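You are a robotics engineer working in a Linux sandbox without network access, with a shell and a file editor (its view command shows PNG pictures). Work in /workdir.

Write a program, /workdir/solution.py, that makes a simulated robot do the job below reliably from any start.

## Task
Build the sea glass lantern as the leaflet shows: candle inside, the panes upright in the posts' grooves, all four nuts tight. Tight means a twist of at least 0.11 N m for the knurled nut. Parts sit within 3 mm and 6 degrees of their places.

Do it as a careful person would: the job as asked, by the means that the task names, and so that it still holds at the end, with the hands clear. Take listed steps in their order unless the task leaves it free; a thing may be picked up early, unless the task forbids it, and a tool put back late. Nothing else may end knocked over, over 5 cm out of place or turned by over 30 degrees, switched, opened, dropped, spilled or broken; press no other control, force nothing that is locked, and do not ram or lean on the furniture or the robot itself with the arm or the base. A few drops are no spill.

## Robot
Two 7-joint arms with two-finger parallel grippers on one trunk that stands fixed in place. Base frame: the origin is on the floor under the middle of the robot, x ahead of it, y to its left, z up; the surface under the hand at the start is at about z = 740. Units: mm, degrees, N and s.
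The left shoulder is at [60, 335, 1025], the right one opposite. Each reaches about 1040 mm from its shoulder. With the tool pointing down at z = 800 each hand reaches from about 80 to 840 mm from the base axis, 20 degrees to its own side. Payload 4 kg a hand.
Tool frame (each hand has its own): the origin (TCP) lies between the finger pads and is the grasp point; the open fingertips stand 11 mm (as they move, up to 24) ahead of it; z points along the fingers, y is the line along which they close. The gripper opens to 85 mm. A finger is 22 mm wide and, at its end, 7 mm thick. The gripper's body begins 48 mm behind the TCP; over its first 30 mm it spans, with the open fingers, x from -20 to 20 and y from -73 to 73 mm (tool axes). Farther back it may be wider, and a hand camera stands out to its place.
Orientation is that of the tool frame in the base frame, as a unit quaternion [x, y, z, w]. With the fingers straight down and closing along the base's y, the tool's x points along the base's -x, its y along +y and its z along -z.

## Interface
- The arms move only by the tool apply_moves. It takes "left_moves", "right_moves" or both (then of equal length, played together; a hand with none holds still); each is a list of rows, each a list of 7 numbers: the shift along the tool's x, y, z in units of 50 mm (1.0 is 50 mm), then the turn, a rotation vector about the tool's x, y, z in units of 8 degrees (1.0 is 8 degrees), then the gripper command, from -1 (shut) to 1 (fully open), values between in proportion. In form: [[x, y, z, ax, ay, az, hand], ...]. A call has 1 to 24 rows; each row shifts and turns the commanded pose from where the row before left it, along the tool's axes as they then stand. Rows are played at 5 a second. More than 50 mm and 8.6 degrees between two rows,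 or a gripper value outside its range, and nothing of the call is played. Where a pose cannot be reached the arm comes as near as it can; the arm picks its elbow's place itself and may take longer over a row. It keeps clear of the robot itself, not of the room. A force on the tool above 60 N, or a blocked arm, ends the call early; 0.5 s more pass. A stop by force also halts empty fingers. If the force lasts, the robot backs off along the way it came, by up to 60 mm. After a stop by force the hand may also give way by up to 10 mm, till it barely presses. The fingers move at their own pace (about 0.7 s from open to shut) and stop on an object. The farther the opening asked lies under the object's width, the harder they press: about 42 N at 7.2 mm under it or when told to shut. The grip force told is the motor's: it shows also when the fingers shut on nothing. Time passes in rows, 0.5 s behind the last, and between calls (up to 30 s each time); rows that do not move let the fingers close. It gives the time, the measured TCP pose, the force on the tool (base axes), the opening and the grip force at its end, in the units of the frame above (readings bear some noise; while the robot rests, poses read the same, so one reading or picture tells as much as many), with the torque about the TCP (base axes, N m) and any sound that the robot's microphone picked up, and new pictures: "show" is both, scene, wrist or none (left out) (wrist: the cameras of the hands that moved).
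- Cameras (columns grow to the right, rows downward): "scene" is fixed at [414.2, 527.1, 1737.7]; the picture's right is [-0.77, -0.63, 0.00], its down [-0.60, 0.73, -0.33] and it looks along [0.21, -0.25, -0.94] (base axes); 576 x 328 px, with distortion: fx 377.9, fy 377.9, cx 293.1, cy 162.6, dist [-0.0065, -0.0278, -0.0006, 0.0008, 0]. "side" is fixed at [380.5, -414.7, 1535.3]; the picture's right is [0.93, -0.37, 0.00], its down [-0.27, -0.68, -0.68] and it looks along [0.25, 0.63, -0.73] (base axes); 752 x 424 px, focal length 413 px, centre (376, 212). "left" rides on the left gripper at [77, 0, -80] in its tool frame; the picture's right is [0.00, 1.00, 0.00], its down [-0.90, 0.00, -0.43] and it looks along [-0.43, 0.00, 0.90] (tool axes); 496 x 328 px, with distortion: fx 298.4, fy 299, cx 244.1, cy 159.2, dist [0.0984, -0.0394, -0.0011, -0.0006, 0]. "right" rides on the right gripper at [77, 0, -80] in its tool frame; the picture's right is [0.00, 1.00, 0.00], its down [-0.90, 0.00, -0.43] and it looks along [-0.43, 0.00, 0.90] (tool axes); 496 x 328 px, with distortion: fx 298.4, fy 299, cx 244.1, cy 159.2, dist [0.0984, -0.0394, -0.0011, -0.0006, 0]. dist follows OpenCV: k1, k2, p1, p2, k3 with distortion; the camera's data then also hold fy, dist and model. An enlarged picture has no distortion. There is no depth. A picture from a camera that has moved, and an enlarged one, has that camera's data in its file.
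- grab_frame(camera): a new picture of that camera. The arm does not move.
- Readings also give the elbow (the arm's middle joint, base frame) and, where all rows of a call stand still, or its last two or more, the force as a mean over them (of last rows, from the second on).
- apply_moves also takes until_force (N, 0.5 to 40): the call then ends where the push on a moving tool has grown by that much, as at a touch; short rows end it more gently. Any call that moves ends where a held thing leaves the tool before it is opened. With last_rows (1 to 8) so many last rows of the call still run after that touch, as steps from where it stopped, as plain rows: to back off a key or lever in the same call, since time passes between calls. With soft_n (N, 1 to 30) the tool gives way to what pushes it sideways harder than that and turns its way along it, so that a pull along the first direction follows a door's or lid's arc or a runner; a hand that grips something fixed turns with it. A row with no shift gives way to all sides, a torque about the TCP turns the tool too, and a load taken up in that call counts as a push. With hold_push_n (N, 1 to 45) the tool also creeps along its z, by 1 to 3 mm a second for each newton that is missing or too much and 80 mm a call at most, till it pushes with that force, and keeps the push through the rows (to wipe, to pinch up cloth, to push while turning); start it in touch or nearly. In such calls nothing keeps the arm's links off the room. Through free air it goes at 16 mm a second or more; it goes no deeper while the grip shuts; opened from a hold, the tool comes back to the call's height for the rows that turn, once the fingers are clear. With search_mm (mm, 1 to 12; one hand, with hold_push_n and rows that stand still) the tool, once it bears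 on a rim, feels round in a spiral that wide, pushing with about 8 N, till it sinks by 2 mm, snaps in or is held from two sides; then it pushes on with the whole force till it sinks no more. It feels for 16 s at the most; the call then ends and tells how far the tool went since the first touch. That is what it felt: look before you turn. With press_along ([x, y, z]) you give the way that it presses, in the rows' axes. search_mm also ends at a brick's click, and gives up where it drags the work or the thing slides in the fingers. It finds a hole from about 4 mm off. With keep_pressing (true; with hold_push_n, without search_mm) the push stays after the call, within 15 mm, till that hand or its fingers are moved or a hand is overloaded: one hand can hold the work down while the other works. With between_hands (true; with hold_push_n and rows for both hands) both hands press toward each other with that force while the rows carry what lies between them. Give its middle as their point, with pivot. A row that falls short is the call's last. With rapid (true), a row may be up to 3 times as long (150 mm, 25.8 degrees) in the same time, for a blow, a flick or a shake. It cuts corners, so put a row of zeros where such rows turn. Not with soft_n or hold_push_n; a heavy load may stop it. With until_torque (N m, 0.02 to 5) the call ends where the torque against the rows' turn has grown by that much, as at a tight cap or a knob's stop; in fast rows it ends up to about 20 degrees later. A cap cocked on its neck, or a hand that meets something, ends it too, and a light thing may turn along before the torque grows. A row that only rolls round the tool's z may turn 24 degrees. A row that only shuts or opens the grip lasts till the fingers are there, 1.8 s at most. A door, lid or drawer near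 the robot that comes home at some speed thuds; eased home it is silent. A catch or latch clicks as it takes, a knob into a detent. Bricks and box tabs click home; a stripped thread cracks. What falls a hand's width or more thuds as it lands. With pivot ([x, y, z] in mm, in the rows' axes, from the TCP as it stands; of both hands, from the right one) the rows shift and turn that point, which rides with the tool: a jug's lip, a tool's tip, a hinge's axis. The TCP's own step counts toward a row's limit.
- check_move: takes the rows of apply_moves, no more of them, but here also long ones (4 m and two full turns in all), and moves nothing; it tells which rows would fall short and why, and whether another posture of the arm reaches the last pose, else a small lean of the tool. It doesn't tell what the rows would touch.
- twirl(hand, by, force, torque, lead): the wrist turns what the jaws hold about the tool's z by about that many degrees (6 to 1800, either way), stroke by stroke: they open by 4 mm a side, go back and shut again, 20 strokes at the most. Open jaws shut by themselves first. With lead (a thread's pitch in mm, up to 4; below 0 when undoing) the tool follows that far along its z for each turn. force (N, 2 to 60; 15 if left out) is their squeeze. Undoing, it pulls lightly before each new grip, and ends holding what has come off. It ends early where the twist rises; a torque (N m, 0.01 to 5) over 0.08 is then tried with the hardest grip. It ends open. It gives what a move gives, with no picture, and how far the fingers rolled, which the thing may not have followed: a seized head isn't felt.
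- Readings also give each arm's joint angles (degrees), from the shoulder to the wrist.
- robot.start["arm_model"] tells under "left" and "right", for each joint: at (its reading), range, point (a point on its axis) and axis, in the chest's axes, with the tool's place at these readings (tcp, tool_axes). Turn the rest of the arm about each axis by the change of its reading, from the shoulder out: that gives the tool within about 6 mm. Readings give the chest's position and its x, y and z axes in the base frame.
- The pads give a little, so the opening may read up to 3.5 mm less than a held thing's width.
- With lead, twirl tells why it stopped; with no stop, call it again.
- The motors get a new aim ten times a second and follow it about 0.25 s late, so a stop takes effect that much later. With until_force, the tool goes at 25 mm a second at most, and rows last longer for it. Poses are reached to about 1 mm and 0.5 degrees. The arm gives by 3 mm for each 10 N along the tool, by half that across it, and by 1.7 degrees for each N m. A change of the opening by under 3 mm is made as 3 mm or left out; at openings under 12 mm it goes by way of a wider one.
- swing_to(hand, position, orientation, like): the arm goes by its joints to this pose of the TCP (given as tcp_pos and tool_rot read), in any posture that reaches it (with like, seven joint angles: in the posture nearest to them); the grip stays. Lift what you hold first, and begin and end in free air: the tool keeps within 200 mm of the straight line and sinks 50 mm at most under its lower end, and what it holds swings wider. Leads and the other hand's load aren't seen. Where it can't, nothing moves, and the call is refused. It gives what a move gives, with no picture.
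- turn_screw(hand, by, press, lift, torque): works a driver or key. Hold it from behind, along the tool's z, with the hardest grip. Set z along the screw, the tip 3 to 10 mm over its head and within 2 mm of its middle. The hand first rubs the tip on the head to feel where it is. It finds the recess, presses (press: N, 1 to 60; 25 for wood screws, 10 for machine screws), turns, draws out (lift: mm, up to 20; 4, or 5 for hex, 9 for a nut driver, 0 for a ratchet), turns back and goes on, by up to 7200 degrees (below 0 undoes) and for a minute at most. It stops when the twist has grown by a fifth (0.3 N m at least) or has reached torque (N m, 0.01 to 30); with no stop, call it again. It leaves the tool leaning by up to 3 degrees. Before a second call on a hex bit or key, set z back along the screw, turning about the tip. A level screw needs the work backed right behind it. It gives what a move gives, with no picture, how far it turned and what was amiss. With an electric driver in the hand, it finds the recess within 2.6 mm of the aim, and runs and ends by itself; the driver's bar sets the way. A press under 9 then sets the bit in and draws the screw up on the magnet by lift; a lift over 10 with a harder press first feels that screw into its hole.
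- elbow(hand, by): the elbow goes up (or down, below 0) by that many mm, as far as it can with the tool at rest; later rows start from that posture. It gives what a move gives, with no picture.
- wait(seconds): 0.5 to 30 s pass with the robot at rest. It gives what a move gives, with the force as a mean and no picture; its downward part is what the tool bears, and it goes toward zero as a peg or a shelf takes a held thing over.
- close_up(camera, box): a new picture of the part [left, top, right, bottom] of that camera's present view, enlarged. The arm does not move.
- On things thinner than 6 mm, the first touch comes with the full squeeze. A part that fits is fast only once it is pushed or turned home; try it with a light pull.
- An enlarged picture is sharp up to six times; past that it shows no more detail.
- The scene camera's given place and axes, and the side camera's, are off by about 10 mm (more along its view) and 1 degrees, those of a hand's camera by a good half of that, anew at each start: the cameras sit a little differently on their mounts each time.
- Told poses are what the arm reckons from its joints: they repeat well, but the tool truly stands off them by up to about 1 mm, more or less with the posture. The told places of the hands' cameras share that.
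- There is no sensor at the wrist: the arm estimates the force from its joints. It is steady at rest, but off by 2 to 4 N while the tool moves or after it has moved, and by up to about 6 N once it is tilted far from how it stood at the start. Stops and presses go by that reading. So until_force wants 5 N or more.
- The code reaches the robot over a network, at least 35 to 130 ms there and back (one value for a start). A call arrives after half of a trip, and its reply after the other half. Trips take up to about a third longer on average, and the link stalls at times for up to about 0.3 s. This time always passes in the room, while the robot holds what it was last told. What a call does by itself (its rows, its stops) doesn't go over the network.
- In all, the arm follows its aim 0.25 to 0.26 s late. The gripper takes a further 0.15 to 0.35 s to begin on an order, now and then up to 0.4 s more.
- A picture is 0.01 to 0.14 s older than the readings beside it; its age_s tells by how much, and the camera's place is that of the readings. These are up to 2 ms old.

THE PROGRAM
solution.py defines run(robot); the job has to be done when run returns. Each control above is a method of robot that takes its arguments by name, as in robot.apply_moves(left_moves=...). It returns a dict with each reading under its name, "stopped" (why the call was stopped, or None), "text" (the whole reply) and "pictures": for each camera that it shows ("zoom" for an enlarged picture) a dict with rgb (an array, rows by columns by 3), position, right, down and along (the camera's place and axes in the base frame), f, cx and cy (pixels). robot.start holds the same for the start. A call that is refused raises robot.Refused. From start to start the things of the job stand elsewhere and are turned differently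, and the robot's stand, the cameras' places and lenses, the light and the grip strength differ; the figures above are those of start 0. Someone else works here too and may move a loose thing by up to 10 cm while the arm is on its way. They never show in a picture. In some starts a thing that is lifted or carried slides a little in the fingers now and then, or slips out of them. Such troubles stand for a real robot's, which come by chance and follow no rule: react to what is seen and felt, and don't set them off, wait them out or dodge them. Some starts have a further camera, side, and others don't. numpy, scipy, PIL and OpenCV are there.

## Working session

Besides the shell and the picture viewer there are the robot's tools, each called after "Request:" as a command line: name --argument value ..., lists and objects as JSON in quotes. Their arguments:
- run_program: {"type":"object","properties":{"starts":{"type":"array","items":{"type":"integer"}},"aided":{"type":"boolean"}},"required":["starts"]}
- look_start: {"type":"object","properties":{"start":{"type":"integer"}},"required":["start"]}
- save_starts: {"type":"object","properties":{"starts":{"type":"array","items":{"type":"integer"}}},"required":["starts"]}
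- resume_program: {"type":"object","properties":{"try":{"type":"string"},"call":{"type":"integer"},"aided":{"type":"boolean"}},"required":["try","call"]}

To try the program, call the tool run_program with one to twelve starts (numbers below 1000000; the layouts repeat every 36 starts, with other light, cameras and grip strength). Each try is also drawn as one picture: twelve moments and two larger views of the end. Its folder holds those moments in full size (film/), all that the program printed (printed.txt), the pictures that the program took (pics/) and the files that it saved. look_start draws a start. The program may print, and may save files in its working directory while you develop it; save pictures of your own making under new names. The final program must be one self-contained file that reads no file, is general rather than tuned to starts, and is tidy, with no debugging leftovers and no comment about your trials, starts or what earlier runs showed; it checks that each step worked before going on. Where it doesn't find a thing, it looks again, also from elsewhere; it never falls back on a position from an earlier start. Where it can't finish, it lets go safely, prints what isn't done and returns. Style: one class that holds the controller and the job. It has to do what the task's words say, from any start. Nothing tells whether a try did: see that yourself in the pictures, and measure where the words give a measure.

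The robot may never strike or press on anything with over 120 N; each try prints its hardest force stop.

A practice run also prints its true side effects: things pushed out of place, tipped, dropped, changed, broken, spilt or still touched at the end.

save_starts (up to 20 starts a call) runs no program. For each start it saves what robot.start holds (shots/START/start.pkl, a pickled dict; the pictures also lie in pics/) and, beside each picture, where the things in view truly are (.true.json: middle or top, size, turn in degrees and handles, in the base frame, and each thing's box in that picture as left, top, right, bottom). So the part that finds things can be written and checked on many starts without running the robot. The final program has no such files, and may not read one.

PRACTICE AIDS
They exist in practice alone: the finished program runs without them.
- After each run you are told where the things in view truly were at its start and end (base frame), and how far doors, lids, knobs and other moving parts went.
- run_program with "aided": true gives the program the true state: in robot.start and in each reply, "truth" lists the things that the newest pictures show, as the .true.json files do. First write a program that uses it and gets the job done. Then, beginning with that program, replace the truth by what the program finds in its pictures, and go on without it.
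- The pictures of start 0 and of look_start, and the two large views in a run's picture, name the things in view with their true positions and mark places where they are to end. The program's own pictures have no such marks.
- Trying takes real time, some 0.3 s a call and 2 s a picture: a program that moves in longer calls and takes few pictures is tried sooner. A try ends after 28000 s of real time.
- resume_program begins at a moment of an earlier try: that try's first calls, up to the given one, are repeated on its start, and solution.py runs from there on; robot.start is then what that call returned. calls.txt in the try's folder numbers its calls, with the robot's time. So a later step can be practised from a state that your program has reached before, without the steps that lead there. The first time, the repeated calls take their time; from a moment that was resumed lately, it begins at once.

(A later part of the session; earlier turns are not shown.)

Request:
run_program --starts '[244,245,246,247,248,249,250,251,252,253,254,255]'

```text
start 244: the program ran to its end; ended at 1486 s after 742 calls; force stops 0; side effects: none; picture: runs/036_start244/film.png
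truly, at the start (base frame, mm): lantern base middle [679.0, 187.0, 822.0], turned -75.0 degrees; flameless candle middle [750.0, 369.0, 781.0], turned 52.0 degrees; grooved post middle [541.0, 409.0, 802.0], turned -90.0 degrees; grooved post middle [611.0, 409.0, 802.0], turned -90.0 degrees; grooved post middle [681.0, 409.0, 802.0], turned -90.0 degrees; grooved post middle [751.0, 409.0, 802.0], turned -90.0 degrees; blue glass pane middle [681.0, 544.0, 799.0], turned -90.0 degrees; green glass pane middle [611.0, 544.0, 799.0], turned -90.0 degrees; green glass pane middle [751.0, 544.0, 799.0], turned -90.0 degrees; blue glass pane middle [541.0, 544.0, 799.0], turned -90.0 degrees; lantern roof middle [716.0, -11.0, 793.0], turned -90.0 degrees; knurled nut middle [395.0, 65.0, 746.0], turned -87.0 degrees; knurled nut middle [524.0, 287.0, 758.0], turned -90.0 degrees; knurled nut middle [550.0, 116.0, 758.0], turned 120.0 degrees; knurled nut middle [533.0, 44.0, 758.0], turned 80.0 degrees
truly, at the end (base frame, mm): lantern base middle [652.0, 204.0, 822.0], turned -76.0 degrees; flameless candle middle [653.0, 204.0, 805.0], turned -23.0 degrees; grooved post middle [615.0, 141.0, 822.0], turned -76.0 degrees; grooved post middle [589.0, 242.0, 822.0], turned -76.0 degrees; grooved post middle [689.0, 268.0, 822.0], turned -75.0 degrees; grooved post middle [716.0, 166.0, 822.0], turned -75.0 degrees; blue glass pane middle [602.0, 192.0, 823.0], turned 104.0 degrees; green glass pane middle [639.0, 254.0, 823.0], turned -165.0 degrees; green glass pane middle [666.0, 153.0, 823.0], turned -166.0 degrees; blue glass pane middle [703.0, 218.0, 823.0], turned 105.0 degrees; lantern roof middle [653.0, 205.0, 901.0], turned -76.0 degrees; knurled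 nut middle [615.0, 141.0, 886.0], turned -110.0 degrees; knurled nut middle [589.0, 242.0, 886.0], turned -95.0 degrees; knurled nut middle [716.0, 167.0, 886.0], turned 37.0 degrees; knurled nut middle [690.0, 268.0, 886.0], turned 53.0 degrees; lantern work board middle [646.0, 244.0, 757.0], turned -90.0 degrees
The lantern is built and its nuts are tight.

start 245: the program ran to its end; ended at 1265 s after 644 calls; force stops 0; side effects: none; picture: runs/036_start245/film.png
truly, at the start (base frame, mm): lantern base middle [632.0, 291.0, 822.0], turned -96.0 degrees; flameless candle middle [599.0, -36.0, 781.0], turned 88.0 degrees; grooved post middle [541.0, 409.0, 802.0], turned -90.0 degrees; grooved post middle [611.0, 409.0, 802.0], turned -90.0 degrees; grooved post middle [681.0, 409.0, 802.0], turned -90.0 degrees; grooved post middle [751.0, 409.0, 802.0], turned -90.0 degrees; blue glass pane middle [681.0, 544.0, 799.0], turned -90.0 degrees; green glass pane middle [611.0, 544.0, 799.0], turned -90.0 degrees; green glass pane middle [751.0, 544.0, 799.0], turned -90.0 degrees; blue glass pane middle [541.0, 544.0, 799.0], turned -90.0 degrees; lantern roof middle [716.0, -11.0, 793.0], turned -90.0 degrees; knurled nut middle [491.0, 166.0, 758.0], turned -57.0 degrees; knurled nut middle [480.0, 283.0, 758.0], turned -177.0 degrees; knurled nut middle [574.0, 59.0, 758.0], turned 57.0 degrees; knurled nut middle [599.0, -170.0, 746.0], turned 51.0 degrees
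truly, at the end (base frame, mm): lantern base middle [632.0, 291.0, 822.0], turned -96.0 degrees; flameless candle middle [634.0, 291.0, 805.0], turned 97.0 degrees; grooved post middle [577.0, 244.0, 822.0], turned -96.0 degrees; grooved post middle [587.0, 348.0, 822.0], turned 175.0 degrees; grooved post middle [691.0, 338.0, 822.0], turned 174.0 degrees; grooved post middle [680.0, 234.0, 822.0], turned -98.0 degrees; blue glass pane middle [686.0, 285.0, 823.0], turned -96.0 degrees; green glass pane middle [640.0, 343.0, 823.0], turned 174.0 degrees; green glass pane middle [628.0, 239.0, 823.0], turned 174.0 degrees; blue glass pane middle [582.0, 296.0, 823.0], turned -96.0 degrees; lantern roof middle [634.0, 291.0, 901.0], turned 84.0 degrees; knurled nut middle [587.0, 348.0, 886.0], turned -102.0 degrees; knurled nut middle [576.0, 245.0, 886.0], turned 165.0 degrees; knurled nut middle [690.0, 338.0, 886.0], turned -18.0 degrees; knurled nut middle [680.0, 234.0, 886.0], turned -31.0 degrees; lantern work board middle [646.0, 244.0, 757.0], turned -90.0 degrees
Setback: the post has slid to the fingertips.
Setback: the post has left the fingers.
Setback: the fingers missed the nut.
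The lantern is built and its nuts are tight.

start 246: the program ran to its end; ended at 1117 s after 589 calls; force stops 0; side effects: none; picture: runs/036_start246/film.png
truly, at the start (base frame, mm): lantern base middle [606.0, 297.0, 822.0], turned 87.0 degrees; flameless candle middle [749.0, 226.0, 781.0], turned -96.0 degrees; grooved post middle [541.0, 409.0, 802.0], turned -90.0 degrees; grooved post middle [611.0, 409.0, 802.0], turned -90.0 degrees; grooved post middle [681.0, 409.0, 802.0], turned -90.0 degrees; grooved post middle [751.0, 409.0, 802.0], turned -90.0 degrees; blue glass pane middle [681.0, 544.0, 799.0], turned -90.0 degrees; green glass pane middle [611.0, 544.0, 799.0], turned -90.0 degrees; green glass pane middle [751.0, 544.0, 799.0], turned -90.0 degrees; blue glass pane middle [541.0, 544.0, 799.0], turned -90.0 degrees; lantern roof middle [716.0, -11.0, 793.0], turned -90.0 degrees; knurled nut middle [488.0, -119.0, 758.0], turned -40.0 degrees; knurled nut middle [563.0, -115.0, 758.0], turned 4.0 degrees; knurled nut middle [375.0, 187.0, 746.0], turned 14.0 degrees; knurled nut middle [479.0, -54.0, 758.0], turned -161.0 degrees
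truly, at the end (base frame, mm): lantern base middle [607.0, 298.0, 822.0], turned 87.0 degrees; flameless candle middle [605.0, 298.0, 805.0], turned -85.0 degrees; grooved post middle [660.0, 347.0, 822.0], turned 177.0 degrees; grooved post middle [656.0, 242.0, 822.0], turned -93.0 degrees; grooved post middle [551.0, 249.0, 822.0], turned 176.0 degrees; grooved post middle [557.0, 353.0, 822.0], turned -93.0 degrees; blue glass pane middle [659.0, 294.0, 823.0], turned -92.0 degrees; green glass pane middle [604.0, 246.0, 823.0], turned 177.0 degrees; green glass pane middle [609.0, 351.0, 823.0], turned 177.0 degrees; blue glass pane middle [554.0, 301.0, 823.0], turned 87.0 degrees; lantern roof middle [606.0, 298.0, 901.0], turned 87.0 degrees; knurled nut middle [551.0, 248.0, 886.0], turned 4.0 degrees; knurled nut middle [557.0, 352.0, 886.0], turned -47.0 degrees; knurled nut middle [661.0, 347.0, 886.0], turned 53.0 degrees; knurled nut middle [655.0, 243.0, 886.0], turned 119.0 degrees; lantern work board middle [646.0, 244.0, 757.0], turned -90.0 degrees
The lantern is built and its nuts are tight.

start 247: the program ran to its end; ended at 1889 s after 834 calls; force stops 0; side effects: none; picture: runs/036_start247/film.png
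truly, at the start (base frame, mm): lantern base middle [659.0, 320.0, 822.0], turned -9.0 degrees; flameless candle middle [715.0, 195.0, 781.0], turned 165.0 degrees; grooved post middle [541.0, 459.0, 802.0], turned -90.0 degrees; grooved post middle [611.0, 459.0, 802.0], turned -90.0 degrees; grooved post middle [681.0, 459.0, 802.0], turned -90.0 degrees; grooved post middle [751.0, 459.0, 802.0], turned -90.0 degrees; blue glass pane middle [681.0, 594.0, 799.0], turned -90.0 degrees; green glass pane middle [611.0, 594.0, 799.0], turned -90.0 degrees; green glass pane middle [751.0, 594.0, 799.0], turned -90.0 degrees; blue glass pane middle [541.0, 594.0, 799.0], turned -90.0 degrees; lantern roof middle [716.0, 39.0, 793.0], turned -90.0 degrees; knurled nut middle [497.0, 423.0, 758.0], turned -138.0 degrees; knurled nut middle [496.0, 194.0, 758.0], turned -21.0 degrees; knurled nut middle [480.0, -14.0, 758.0], turned 66.0 degrees; knurled nut middle [396.0, -89.0, 746.0], turned -165.0 degrees
truly, at the end (base frame, mm): lantern base middle [659.0, 320.0, 822.0], turned -11.0 degrees; flameless candle middle [658.0, 322.0, 805.0], turned -175.0 degrees; grooved post middle [700.0, 259.0, 822.0], turned -101.0 degrees; grooved post middle [597.0, 280.0, 822.0], turned -99.0 degrees; grooved post middle [618.0, 383.0, 822.0], turned -103.0 degrees; grooved post middle [721.0, 362.0, 822.0], turned -101.0 degrees; blue glass pane middle [649.0, 270.0, 823.0], turned 168.0 degrees; green glass pane middle [710.0, 310.0, 823.0], turned -102.0 degrees; green glass pane middle [607.0, 330.0, 823.0], turned -102.0 degrees; blue glass pane middle [670.0, 372.0, 823.0], turned 169.0 degrees; lantern roof middle [658.0, 321.0, 901.0], turned -12.0 degrees; knurled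 nut middle [720.0, 362.0, 886.0], turned 169.0 degrees; knurled nut middle [700.0, 260.0, 886.0], turned -85.0 degrees; knurled nut middle [618.0, 382.0, 886.0], turned 10.0 degrees; knurled nut middle [598.0, 280.0, 886.0], turned -141.0 degrees; lantern work board middle [646.0, 295.0, 757.0], turned -90.0 degrees
The lantern is built and its nuts are tight.

start 248: the program ran to its end; ended at 1211 s after 619 calls; force stops 0; side effects: none; picture: runs/036_start248/film.png
truly, at the start (base frame, mm): lantern base middle [645.0, 294.0, 822.0], turned -90.0 degrees; flameless candle middle [749.0, 190.0, 781.0], turned -29.0 degrees; grooved post middle [541.0, 459.0, 802.0], turned -90.0 degrees; grooved post middle [611.0, 459.0, 802.0], turned -90.0 degrees; grooved post middle [681.0, 459.0, 802.0], turned -90.0 degrees; grooved post middle [751.0, 459.0, 802.0], turned -90.0 degrees; blue glass pane middle [681.0, 594.0, 799.0], turned -90.0 degrees; green glass pane middle [611.0, 594.0, 799.0], turned -90.0 degrees; green glass pane middle [751.0, 594.0, 799.0], turned -90.0 degrees; blue glass pane middle [541.0, 594.0, 799.0], turned -90.0 degrees; lantern roof middle [716.0, 39.0, 793.0], turned -90.0 degrees; knurled nut middle [549.0, -46.0, 758.0], turned -89.0 degrees; knurled nut middle [484.0, -13.0, 758.0], turned 80.0 degrees; knurled nut middle [521.0, 194.0, 758.0], turned 18.0 degrees; knurled nut middle [517.0, 244.0, 758.0], turned 76.0 degrees
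truly, at the end (base frame, mm): lantern base middle [644.0, 295.0, 822.0], turned -91.0 degrees; flameless candle middle [646.0, 295.0, 805.0], turned -16.0 degrees; grooved post middle [593.0, 244.0, 822.0], turned -91.0 degrees; grooved post middle [593.0, 348.0, 822.0], turned -91.0 degrees; grooved post middle [698.0, 347.0, 822.0], turned -90.0 degrees; grooved post middle [697.0, 243.0, 822.0], turned -92.0 degrees; blue glass pane middle [593.0, 296.0, 823.0], turned 90.0 degrees; green glass pane middle [645.0, 348.0, 823.0], turned 179.0 degrees; green glass pane middle [645.0, 243.0, 823.0], turned 179.0 degrees; blue glass pane middle [698.0, 295.0, 823.0], turned 89.0 degrees; lantern roof middle [646.0, 295.0, 901.0], turned 89.0 degrees; knurled nut middle [697.0, 242.0, 886.0], turned -164.0 degrees; knurled nut middle [698.0, 346.0, 886.0], turned 32.0 degrees; knurled nut middle [594.0, 347.0, 886.0], turned 25.0 degrees; knurled nut middle [593.0, 243.0, 886.0], turned -60.0 degrees; lantern work board middle [646.0, 294.0, 757.0], turned -90.0 degrees
The lantern is built and its nuts are tight.

start 249: the program ran to its end; ended at 1098 s after 568 calls; force stops 0; side effects: none; picture: runs/036_start249/film.png
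truly, at the start (base frame, mm): lantern base middle [654.0, 248.0, 822.0], turned -95.0 degrees; flameless candle middle [746.0, 109.0, 781.0], turned 90.0 degrees; grooved post middle [541.0, 409.0, 802.0], turned -90.0 degrees; grooved post middle [611.0, 409.0, 802.0], turned -90.0 degrees; grooved post middle [681.0, 409.0, 802.0], turned -90.0 degrees; grooved post middle [751.0, 409.0, 802.0], turned -90.0 degrees; blue glass pane middle [681.0, 544.0, 799.0], turned -90.0 degrees; green glass pane middle [611.0, 544.0, 799.0], turned -90.0 degrees; green glass pane middle [751.0, 544.0, 799.0], turned -90.0 degrees; blue glass pane middle [541.0, 544.0, 799.0], turned -90.0 degrees; lantern roof middle [716.0, -11.0, 793.0], turned -90.0 degrees; knurled nut middle [414.0, 190.0, 746.0], turned -70.0 degrees; knurled nut middle [436.0, 335.0, 746.0], turned 145.0 degrees; knurled nut middle [501.0, 324.0, 758.0], turned -124.0 degrees; knurled nut middle [480.0, -80.0, 758.0], turned -173.0 degrees; lantern work board middle [646.0, 244.0, 757.0], turned -90.0 degrees
truly, at the end (base frame, mm): lantern base middle [654.0, 248.0, 822.0], turned -94.0 degrees; flameless candle middle [654.0, 249.0, 805.0], turned 101.0 degrees; grooved post middle [599.0, 200.0, 822.0], turned -96.0 degrees; grooved post middle [607.0, 304.0, 822.0], turned -95.0 degrees; grooved post middle [710.0, 296.0, 822.0], turned -96.0 degrees; grooved post middle [703.0, 192.0, 822.0], turned -94.0 degrees; blue glass pane middle [603.0, 253.0, 823.0], turned 85.0 degrees; green glass pane middle [659.0, 300.0, 823.0], turned 176.0 degrees; green glass pane middle [650.0, 195.0, 823.0], turned 176.0 degrees; blue glass pane middle [706.0, 243.0, 823.0], turned 86.0 degrees; lantern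 roof middle [655.0, 249.0, 901.0], turned -94.0 degrees; knurled nut middle [710.0, 296.0, 886.0], turned -122.0 degrees; knurled nut middle [703.0, 193.0, 886.0], turned 27.0 degrees; knurled nut middle [599.0, 200.0, 886.0], turned 115.0 degrees; knurled nut middle [607.0, 304.0, 886.0], turned 165.0 degrees; lantern work board middle [646.0, 244.0, 757.0], turned -90.0 degrees
The lantern is built and its nuts are tight.

start 250: the program ran to its end; ended at 1089 s after 580 calls; force stops 0; side effects: none; picture: runs/036_start250/film.png
truly, at the start (base frame, mm): lantern base middle [635.0, 217.0, 822.0], turned -23.0 degrees; flameless candle middle [799.0, 123.0, 781.0], turned 16.0 degrees; grooved post middle [591.0, 359.0, 802.0], turned -90.0 degrees; grooved post middle [661.0, 359.0, 802.0], turned -90.0 degrees; grooved post middle [731.0, 359.0, 802.0], turned -90.0 degrees; grooved post middle [801.0, 359.0, 802.0], turned -90.0 degrees; blue glass pane middle [731.0, 494.0, 799.0], turned -90.0 degrees; green glass pane middle [661.0, 494.0, 799.0], turned -90.0 degrees; green glass pane middle [801.0, 494.0, 799.0], turned -90.0 degrees; blue glass pane middle [591.0, 494.0, 799.0], turned -90.0 degrees; lantern roof middle [766.0, -61.0, 793.0], turned -90.0 degrees; knurled nut middle [592.0, -114.0, 758.0], turned -49.0 degrees; knurled nut middle [470.0, 40.0, 746.0], turned -25.0 degrees; knurled nut middle [485.0, -99.0, 746.0], turned 111.0 degrees; knurled nut middle [530.0, -9.0, 758.0], turned -173.0 degrees
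truly, at the end (base frame, mm): lantern base middle [635.0, 217.0, 822.0], turned -23.0 degrees; flameless candle middle [635.0, 218.0, 805.0], turned 8.0 degrees; grooved post middle [663.0, 150.0, 822.0], turned -113.0 degrees; grooved post middle [567.0, 190.0, 822.0], turned -112.0 degrees; grooved post middle [607.0, 287.0, 822.0], turned -113.0 degrees; grooved post middle [704.0, 246.0, 822.0], turned -112.0 degrees; blue glass pane middle [615.0, 170.0, 823.0], turned 157.0 degrees; green glass pane middle [586.0, 237.0, 823.0], turned -113.0 degrees; green glass pane middle [684.0, 199.0, 823.0], turned -114.0 degrees; blue glass pane middle [656.0, 267.0, 823.0], turned 158.0 degrees; lantern roof middle [635.0, 219.0, 901.0], turned -23.0 degrees; knurled nut middle [703.0, 246.0, 886.0], turned -69.0 degrees; knurled nut middle [663.0, 150.0, 886.0], turned -98.0 degrees; knurled nut middle [607.0, 286.0, 886.0], turned 46.0 degrees; knurled nut middle [567.0, 190.0, 886.0], turned 163.0 degrees; lantern work board middle [696.0, 194.0, 757.0], turned -90.0 degrees
The lantern is built and its nuts are tight.

start 251: the program ran to its end; ended at 1468 s after 726 calls; force stops 0; side effects: none; picture: runs/036_start251/film.png
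truly, at the start (base frame, mm): lantern base middle [647.0, 243.0, 822.0], turned -90.0 degrees; flameless candle middle [786.0, 265.0, 781.0], turned 139.0 degrees; grooved post middle [591.0, 359.0, 802.0], turned -90.0 degrees; grooved post middle [661.0, 359.0, 802.0], turned -90.0 degrees; grooved post middle [731.0, 359.0, 802.0], turned -90.0 degrees; grooved post middle [801.0, 359.0, 802.0], turned -90.0 degrees; blue glass pane middle [731.0, 494.0, 799.0], turned -90.0 degrees; green glass pane middle [661.0, 494.0, 799.0], turned -90.0 degrees; green glass pane middle [801.0, 494.0, 799.0], turned -90.0 degrees; blue glass pane middle [591.0, 494.0, 799.0], turned -90.0 degrees; lantern roof middle [766.0, -61.0, 793.0], turned -90.0 degrees; knurled nut middle [646.0, -240.0, 746.0], turned -1.0 degrees; knurled nut middle [513.0, 19.0, 751.0], turned -86.0 degrees; knurled nut middle [560.0, -25.0, 758.0], turned -178.0 degrees; knurled nut middle [571.0, -121.0, 758.0], turned 45.0 degrees
truly, at the end (base frame, mm): lantern base middle [645.0, 242.0, 822.0], turned -93.0 degrees; flameless candle middle [645.0, 241.0, 805.0], turned 122.0 degrees; grooved post middle [591.0, 192.0, 822.0], turned 176.0 degrees; grooved post middle [596.0, 297.0, 822.0], turned -93.0 degrees; grooved post middle [700.0, 292.0, 822.0], turned 177.0 degrees; grooved post middle [696.0, 187.0, 822.0], turned -92.0 degrees; blue glass pane middle [593.0, 246.0, 823.0], turned 87.0 degrees; green glass pane middle [649.0, 294.0, 823.0], turned 177.0 degrees; green glass pane middle [643.0, 189.0, 823.0], turned 177.0 degrees; blue glass pane middle [698.0, 241.0, 823.0], turned 87.0 degrees; lantern roof middle [646.0, 242.0, 901.0], turned -93.0 degrees; knurled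 nut middle [695.0, 188.0, 886.0], turned -17.0 degrees; knurled nut middle [591.0, 193.0, 886.0], turned 27.0 degrees; knurled nut middle [596.0, 296.0, 886.0], turned 89.0 degrees; knurled nut middle [700.0, 292.0, 886.0], turned 1.0 degrees; lantern work board middle [696.0, 194.0, 757.0], turned -90.0 degrees
The lantern is built and its nuts are tight.

start 252: the program ran to its end; ended at 1162 s after 599 calls; force stops 0; side effects: none; picture: runs/036_start252/film.png
truly, at the start (base frame, mm): lantern base middle [594.0, 303.0, 822.0], turned -178.0 degrees; flameless candle middle [746.0, 109.0, 781.0], turned 90.0 degrees; grooved post middle [541.0, 409.0, 802.0], turned -90.0 degrees; grooved post middle [611.0, 409.0, 802.0], turned -90.0 degrees; grooved post middle [681.0, 409.0, 802.0], turned -90.0 degrees; grooved post middle [751.0, 409.0, 802.0], turned -90.0 degrees; blue glass pane middle [681.0, 544.0, 799.0], turned -90.0 degrees; green glass pane middle [611.0, 544.0, 799.0], turned -90.0 degrees; green glass pane middle [751.0, 544.0, 799.0], turned -90.0 degrees; blue glass pane middle [541.0, 544.0, 799.0], turned -90.0 degrees; lantern roof middle [716.0, -11.0, 793.0], turned -90.0 degrees; knurled nut middle [575.0, -169.0, 746.0], turned 119.0 degrees; knurled nut middle [481.0, -103.0, 758.0], turned -63.0 degrees; knurled nut middle [483.0, 115.0, 758.0], turned 81.0 degrees; knurled nut middle [411.0, 64.0, 746.0], turned 52.0 degrees
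truly, at the end (base frame, mm): lantern base middle [594.0, 304.0, 822.0], turned -179.0 degrees; flameless candle middle [595.0, 304.0, 805.0], turned 106.0 degrees; grooved post middle [541.0, 355.0, 822.0], turned 180.0 degrees; grooved post middle [645.0, 357.0, 822.0], turned -88.0 degrees; grooved post middle [647.0, 253.0, 822.0], turned -179.0 degrees; grooved post middle [543.0, 250.0, 822.0], turned -89.0 degrees; blue glass pane middle [593.0, 355.0, 823.0], turned -178.0 degrees; green glass pane middle [646.0, 306.0, 823.0], turned 92.0 degrees; green glass pane middle [543.0, 303.0, 823.0], turned 91.0 degrees; blue glass pane middle [596.0, 252.0, 823.0], turned -179.0 degrees; lantern roof middle [594.0, 303.0, 901.0], turned 2.0 degrees; knurled nut middle [544.0, 250.0, 886.0], turned 113.0 degrees; knurled nut middle [647.0, 252.0, 886.0], turned -109.0 degrees; knurled nut middle [645.0, 356.0, 886.0], turned 1.0 degrees; knurled nut middle [541.0, 354.0, 886.0], turned -17.0 degrees; lantern work board middle [646.0, 244.0, 757.0], turned -90.0 degrees
Setback: the nut isn't where it was.
The lantern is built and its nuts are tight.

start 253: the program ran to its end; ended at 1652 s after 748 calls; force stops 0; side effects: none; picture: runs/036_start253/film.png
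truly, at the start (base frame, mm): lantern base middle [679.0, 278.0, 822.0], turned -97.0 degrees; flameless candle middle [684.0, 115.0, 781.0], turned -157.0 degrees; grooved post middle [541.0, 409.0, 802.0], turned -90.0 degrees; grooved post middle [611.0, 409.0, 802.0], turned -90.0 degrees; grooved post middle [681.0, 409.0, 802.0], turned -90.0 degrees; grooved post middle [751.0, 409.0, 802.0], turned -90.0 degrees; blue glass pane middle [681.0, 544.0, 799.0], turned -90.0 degrees; green glass pane middle [611.0, 544.0, 799.0], turned -90.0 degrees; green glass pane middle [751.0, 544.0, 799.0], turned -90.0 degrees; blue glass pane middle [541.0, 544.0, 799.0], turned -90.0 degrees; lantern roof middle [716.0, -11.0, 793.0], turned -90.0 degrees; knurled nut middle [420.0, 271.0, 746.0], turned 179.0 degrees; knurled nut middle [507.0, 29.0, 758.0], turned 94.0 degrees; knurled nut middle [525.0, 341.0, 758.0], turned -6.0 degrees; knurled nut middle [548.0, -27.0, 758.0], turned -80.0 degrees; lantern work board middle [646.0, 244.0, 757.0], turned -90.0 degrees
truly, at the end (base frame, mm): lantern base middle [679.0, 279.0, 822.0], turned -99.0 degrees; flameless candle middle [681.0, 279.0, 805.0], turned -166.0 degrees; grooved post middle [620.0, 235.0, 822.0], turned -99.0 degrees; grooved post middle [636.0, 338.0, 822.0], turned -100.0 degrees; grooved post middle [739.0, 323.0, 822.0], turned -98.0 degrees; grooved post middle [724.0, 220.0, 822.0], turned -99.0 degrees; blue glass pane middle [627.0, 286.0, 823.0], turned -98.0 degrees; green glass pane middle [687.0, 331.0, 823.0], turned 171.0 degrees; green glass pane middle [673.0, 227.0, 823.0], turned 171.0 degrees; blue glass pane middle [732.0, 272.0, 823.0], turned -99.0 degrees;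 lantern roof middle [680.0, 279.0, 901.0], turned -99.0 degrees; knurled nut middle [739.0, 322.0, 886.0], turned 94.0 degrees; knurled nut middle [620.0, 236.0, 886.0], turned 30.0 degrees; knurled nut middle [723.0, 220.0, 886.0], turned -144.0 degrees; knurled nut middle [637.0, 338.0, 886.0], turned -127.0 degrees; lantern work board middle [646.0, 244.0, 757.0], turned -90.0 degrees
The lantern is built and its nuts are tight.

start 254: the program ran to its end; ended at 1284 s after 649 calls; force stops 0; side effects: none; picture: runs/036_start254/film.png
truly, at the start (base frame, mm): lantern base middle [712.0, 232.0, 822.0], turned 16.0 degrees; flameless candle middle [742.0, 64.0, 781.0], turned 163.0 degrees; grooved post middle [591.0, 359.0, 802.0], turned -90.0 degrees; grooved post middle [661.0, 359.0, 802.0], turned -90.0 degrees; grooved post middle [731.0, 359.0, 802.0], turned -90.0 degrees; grooved post middle [801.0, 359.0, 802.0], turned -90.0 degrees; blue glass pane middle [731.0, 494.0, 799.0], turned -90.0 degrees; green glass pane middle [661.0, 494.0, 799.0], turned -90.0 degrees; green glass pane middle [801.0, 494.0, 799.0], turned -90.0 degrees; blue glass pane middle [591.0, 494.0, 799.0], turned -90.0 degrees; lantern roof middle [766.0, -61.0, 793.0], turned -90.0 degrees; knurled nut middle [531.0, -39.0, 758.0], turned 37.0 degrees; knurled nut middle [632.0, -145.0, 758.0], turned -158.0 degrees; knurled nut middle [470.0, 126.0, 746.0], turned 154.0 degrees; knurled nut middle [547.0, 90.0, 758.0], turned 74.0 degrees
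truly, at the end (base frame, mm): lantern base middle [655.0, 233.0, 822.0], turned 16.0 degrees; flameless candle middle [655.0, 235.0, 805.0], turned -166.0 degrees; grooved post middle [719.0, 198.0, 822.0], turned -75.0 degrees; grooved post middle [619.0, 169.0, 822.0], turned -162.0 degrees; grooved post middle [590.0, 270.0, 822.0], turned -76.0 degrees; grooved post middle [692.0, 298.0, 822.0], turned -74.0 degrees; blue glass pane middle [668.0, 184.0, 823.0], turned -164.0 degrees; green glass pane middle [604.0, 219.0, 823.0], turned 105.0 degrees; green glass pane middle [706.0, 248.0, 823.0], turned 105.0 degrees; blue glass pane middle [642.0, 284.0, 823.0], turned -164.0 degrees; lantern roof middle [655.0, 235.0, 901.0], turned 16.0 degrees; knurled nut middle [591.0, 270.0, 886.0], turned 9.0 degrees; knurled nut middle [691.0, 298.0, 886.0], turned 167.0 degrees; knurled nut middle [719.0, 198.0, 886.0], turned 125.0 degrees; knurled nut middle [619.0, 170.0, 886.0], turned -11.0 degrees; lantern work board middle [696.0, 194.0, 757.0], turned -90.0 degrees
The lantern is built and its nuts are tight.

start 255: the program ran to its end; ended at 1168 s after 612 calls; force stops 0; side effects: none; picture: runs/036_start255/film.png
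truly, at the start (base frame, mm): lantern base middle [656.0, 225.0, 822.0], turned 103.0 degrees; flameless candle middle [788.0, 259.0, 781.0], turned 38.0 degrees; grooved post middle [591.0, 359.0, 802.0], turned -90.0 degrees; grooved post middle [661.0, 359.0, 802.0], turned -90.0 degrees; grooved post middle [731.0, 359.0, 802.0], turned -90.0 degrees; grooved post middle [801.0, 359.0, 802.0], turned -90.0 degrees; blue glass pane middle [731.0, 494.0, 799.0], turned -90.0 degrees; green glass pane middle [661.0, 494.0, 799.0], turned -90.0 degrees; green glass pane middle [801.0, 494.0, 799.0], turned -90.0 degrees; blue glass pane middle [591.0, 494.0, 799.0], turned -90.0 degrees; lantern roof middle [766.0, -61.0, 793.0], turned -90.0 degrees; knurled nut middle [478.0, 282.0, 746.0], turned -81.0 degrees; knurled nut middle [541.0, -2.0, 758.0], turned 6.0 degrees; knurled nut middle [533.0, -199.0, 746.0], turned 120.0 degrees; knurled nut middle [500.0, 75.0, 746.0], turned 9.0 degrees
truly, at the end (base frame, mm): lantern base middle [656.0, 224.0, 822.0], turned 102.0 degrees; flameless candle middle [654.0, 225.0, 805.0], turned 35.0 degrees; grooved post middle [694.0, 286.0, 822.0], turned -78.0 degrees; grooved post middle [716.0, 184.0, 822.0], turned -77.0 degrees; grooved post middle [614.0, 162.0, 822.0], turned -76.0 degrees; grooved post middle [592.0, 265.0, 822.0], turned -78.0 degrees; blue glass pane middle [602.0, 214.0, 823.0], turned 102.0 degrees; green glass pane middle [665.0, 173.0, 823.0], turned -168.0 degrees; green glass pane middle [644.0, 275.0, 823.0], turned -168.0 degrees; blue glass pane middle [704.0, 236.0, 823.0], turned 102.0 degrees; lantern roof middle [655.0, 225.0, 901.0], turned -78.0 degrees; knurled nut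 middle [716.0, 184.0, 886.0], turned 149.0 degrees; knurled nut middle [615.0, 163.0, 886.0], turned -33.0 degrees; knurled nut middle [593.0, 264.0, 886.0], turned 176.0 degrees; knurled nut middle [695.0, 286.0, 886.0], turned -60.0 degrees; lantern work board middle [696.0, 194.0, 757.0], turned -90.0 degrees
The lantern is built and its nuts are tight.
```

```bash
cd /workdir; cmp solution.py tmp/solution_036.py && echo same; wc -l solution.py; python3 -m py_compile solution.py && echo ok; grep -nE "open\(|np\.load|pickle|truth|imwrite|imread|start [0-9]" solution.py | head; ls runs | tail -14; ls runs/036_start245 | head
```

```text
same
1445 solution.py
ok
035_start242
035_start243
036_start244
036_start245
036_start246
036_start247
036_start248
036_start249
036_start250
036_start251
036_start252
036_start253
036_start254
036_start255
calls.txt
film
film.png
pics
printed.txt
solution.py
```

View /workdir/runs/036_start245/film.png

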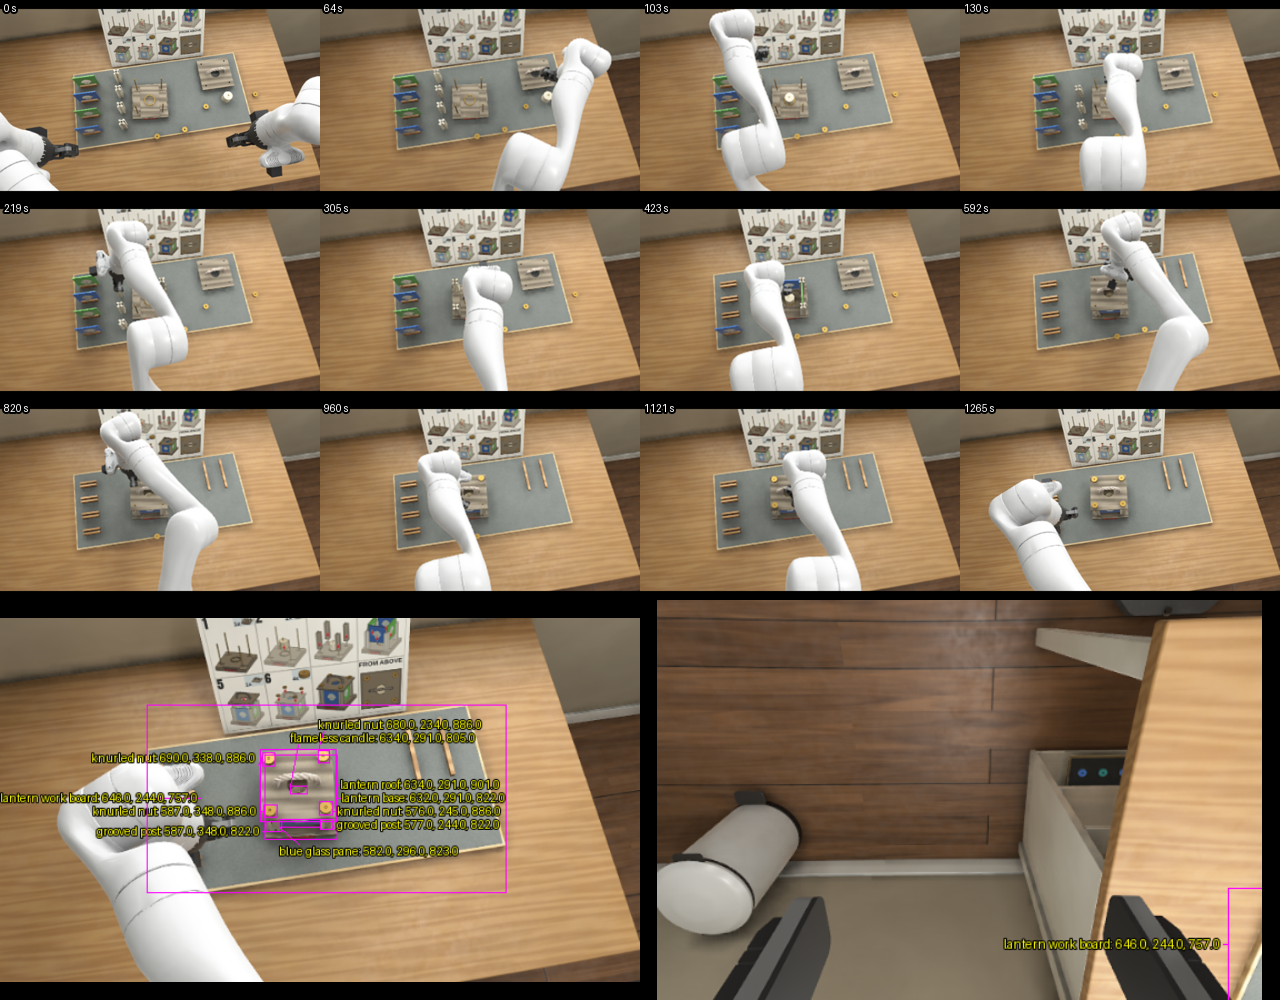

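```bash
cd /workdir; for s in $(seq 244 255); do echo "== $s"; cat runs/036_start$s/printed.txt | tail -8; done; grep -n "#" solution.py | head -80
```

```text
== 244
The lantern is built and its nuts are tight.
== 245
Setback: the post has slid to the fingertips.
Setback: the post has left the fingers.
Setback: the fingers missed the nut.
The lantern is built and its nuts are tight.
== 246
The lantern is built and its nuts are tight.
== 247
The lantern is built and its nuts are tight.
== 248
The lantern is built and its nuts are tight.
== 249
The lantern is built and its nuts are tight.
== 250
The lantern is built and its nuts are tight.
== 251
The lantern is built and its nuts are tight.
== 252
Setback: the nut isn't where it was.
The lantern is built and its nuts are tight.
== 253
The lantern is built and its nuts are tight.
== 254
The lantern is built and its nuts are tight.
== 255
The lantern is built and its nuts are tight.
17:# ---------------------------------------------------------------- poses
77:# ---------------------------------------------------------------- shapes
160:# ---------------------------------------------------------------- pictures
335:# ---------------------------------------------------------------- the arm and the hand
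431:# ---------------------------------------------------------------- the kit
580:# The camera's places (x, y, yaw) for looking the table over; the second round is for things that are still missing.
585:# The leaflet's steps: a kind of part, its seats on the base (whose label is on the -y side) and its colour.
595:# ---------------------------------------------------------------- finding things in pictures
643:# ---------------------------------------------------------------- the controller and the job
657:    # ------------------------------------------------------------ moving
760:    # ------------------------------------------------------------ what stands where
850:    # ------------------------------------------------------------ looking
1147:    # ------------------------------------------------------------ handling parts
1260:    # ------------------------------------------------------------ the job
```

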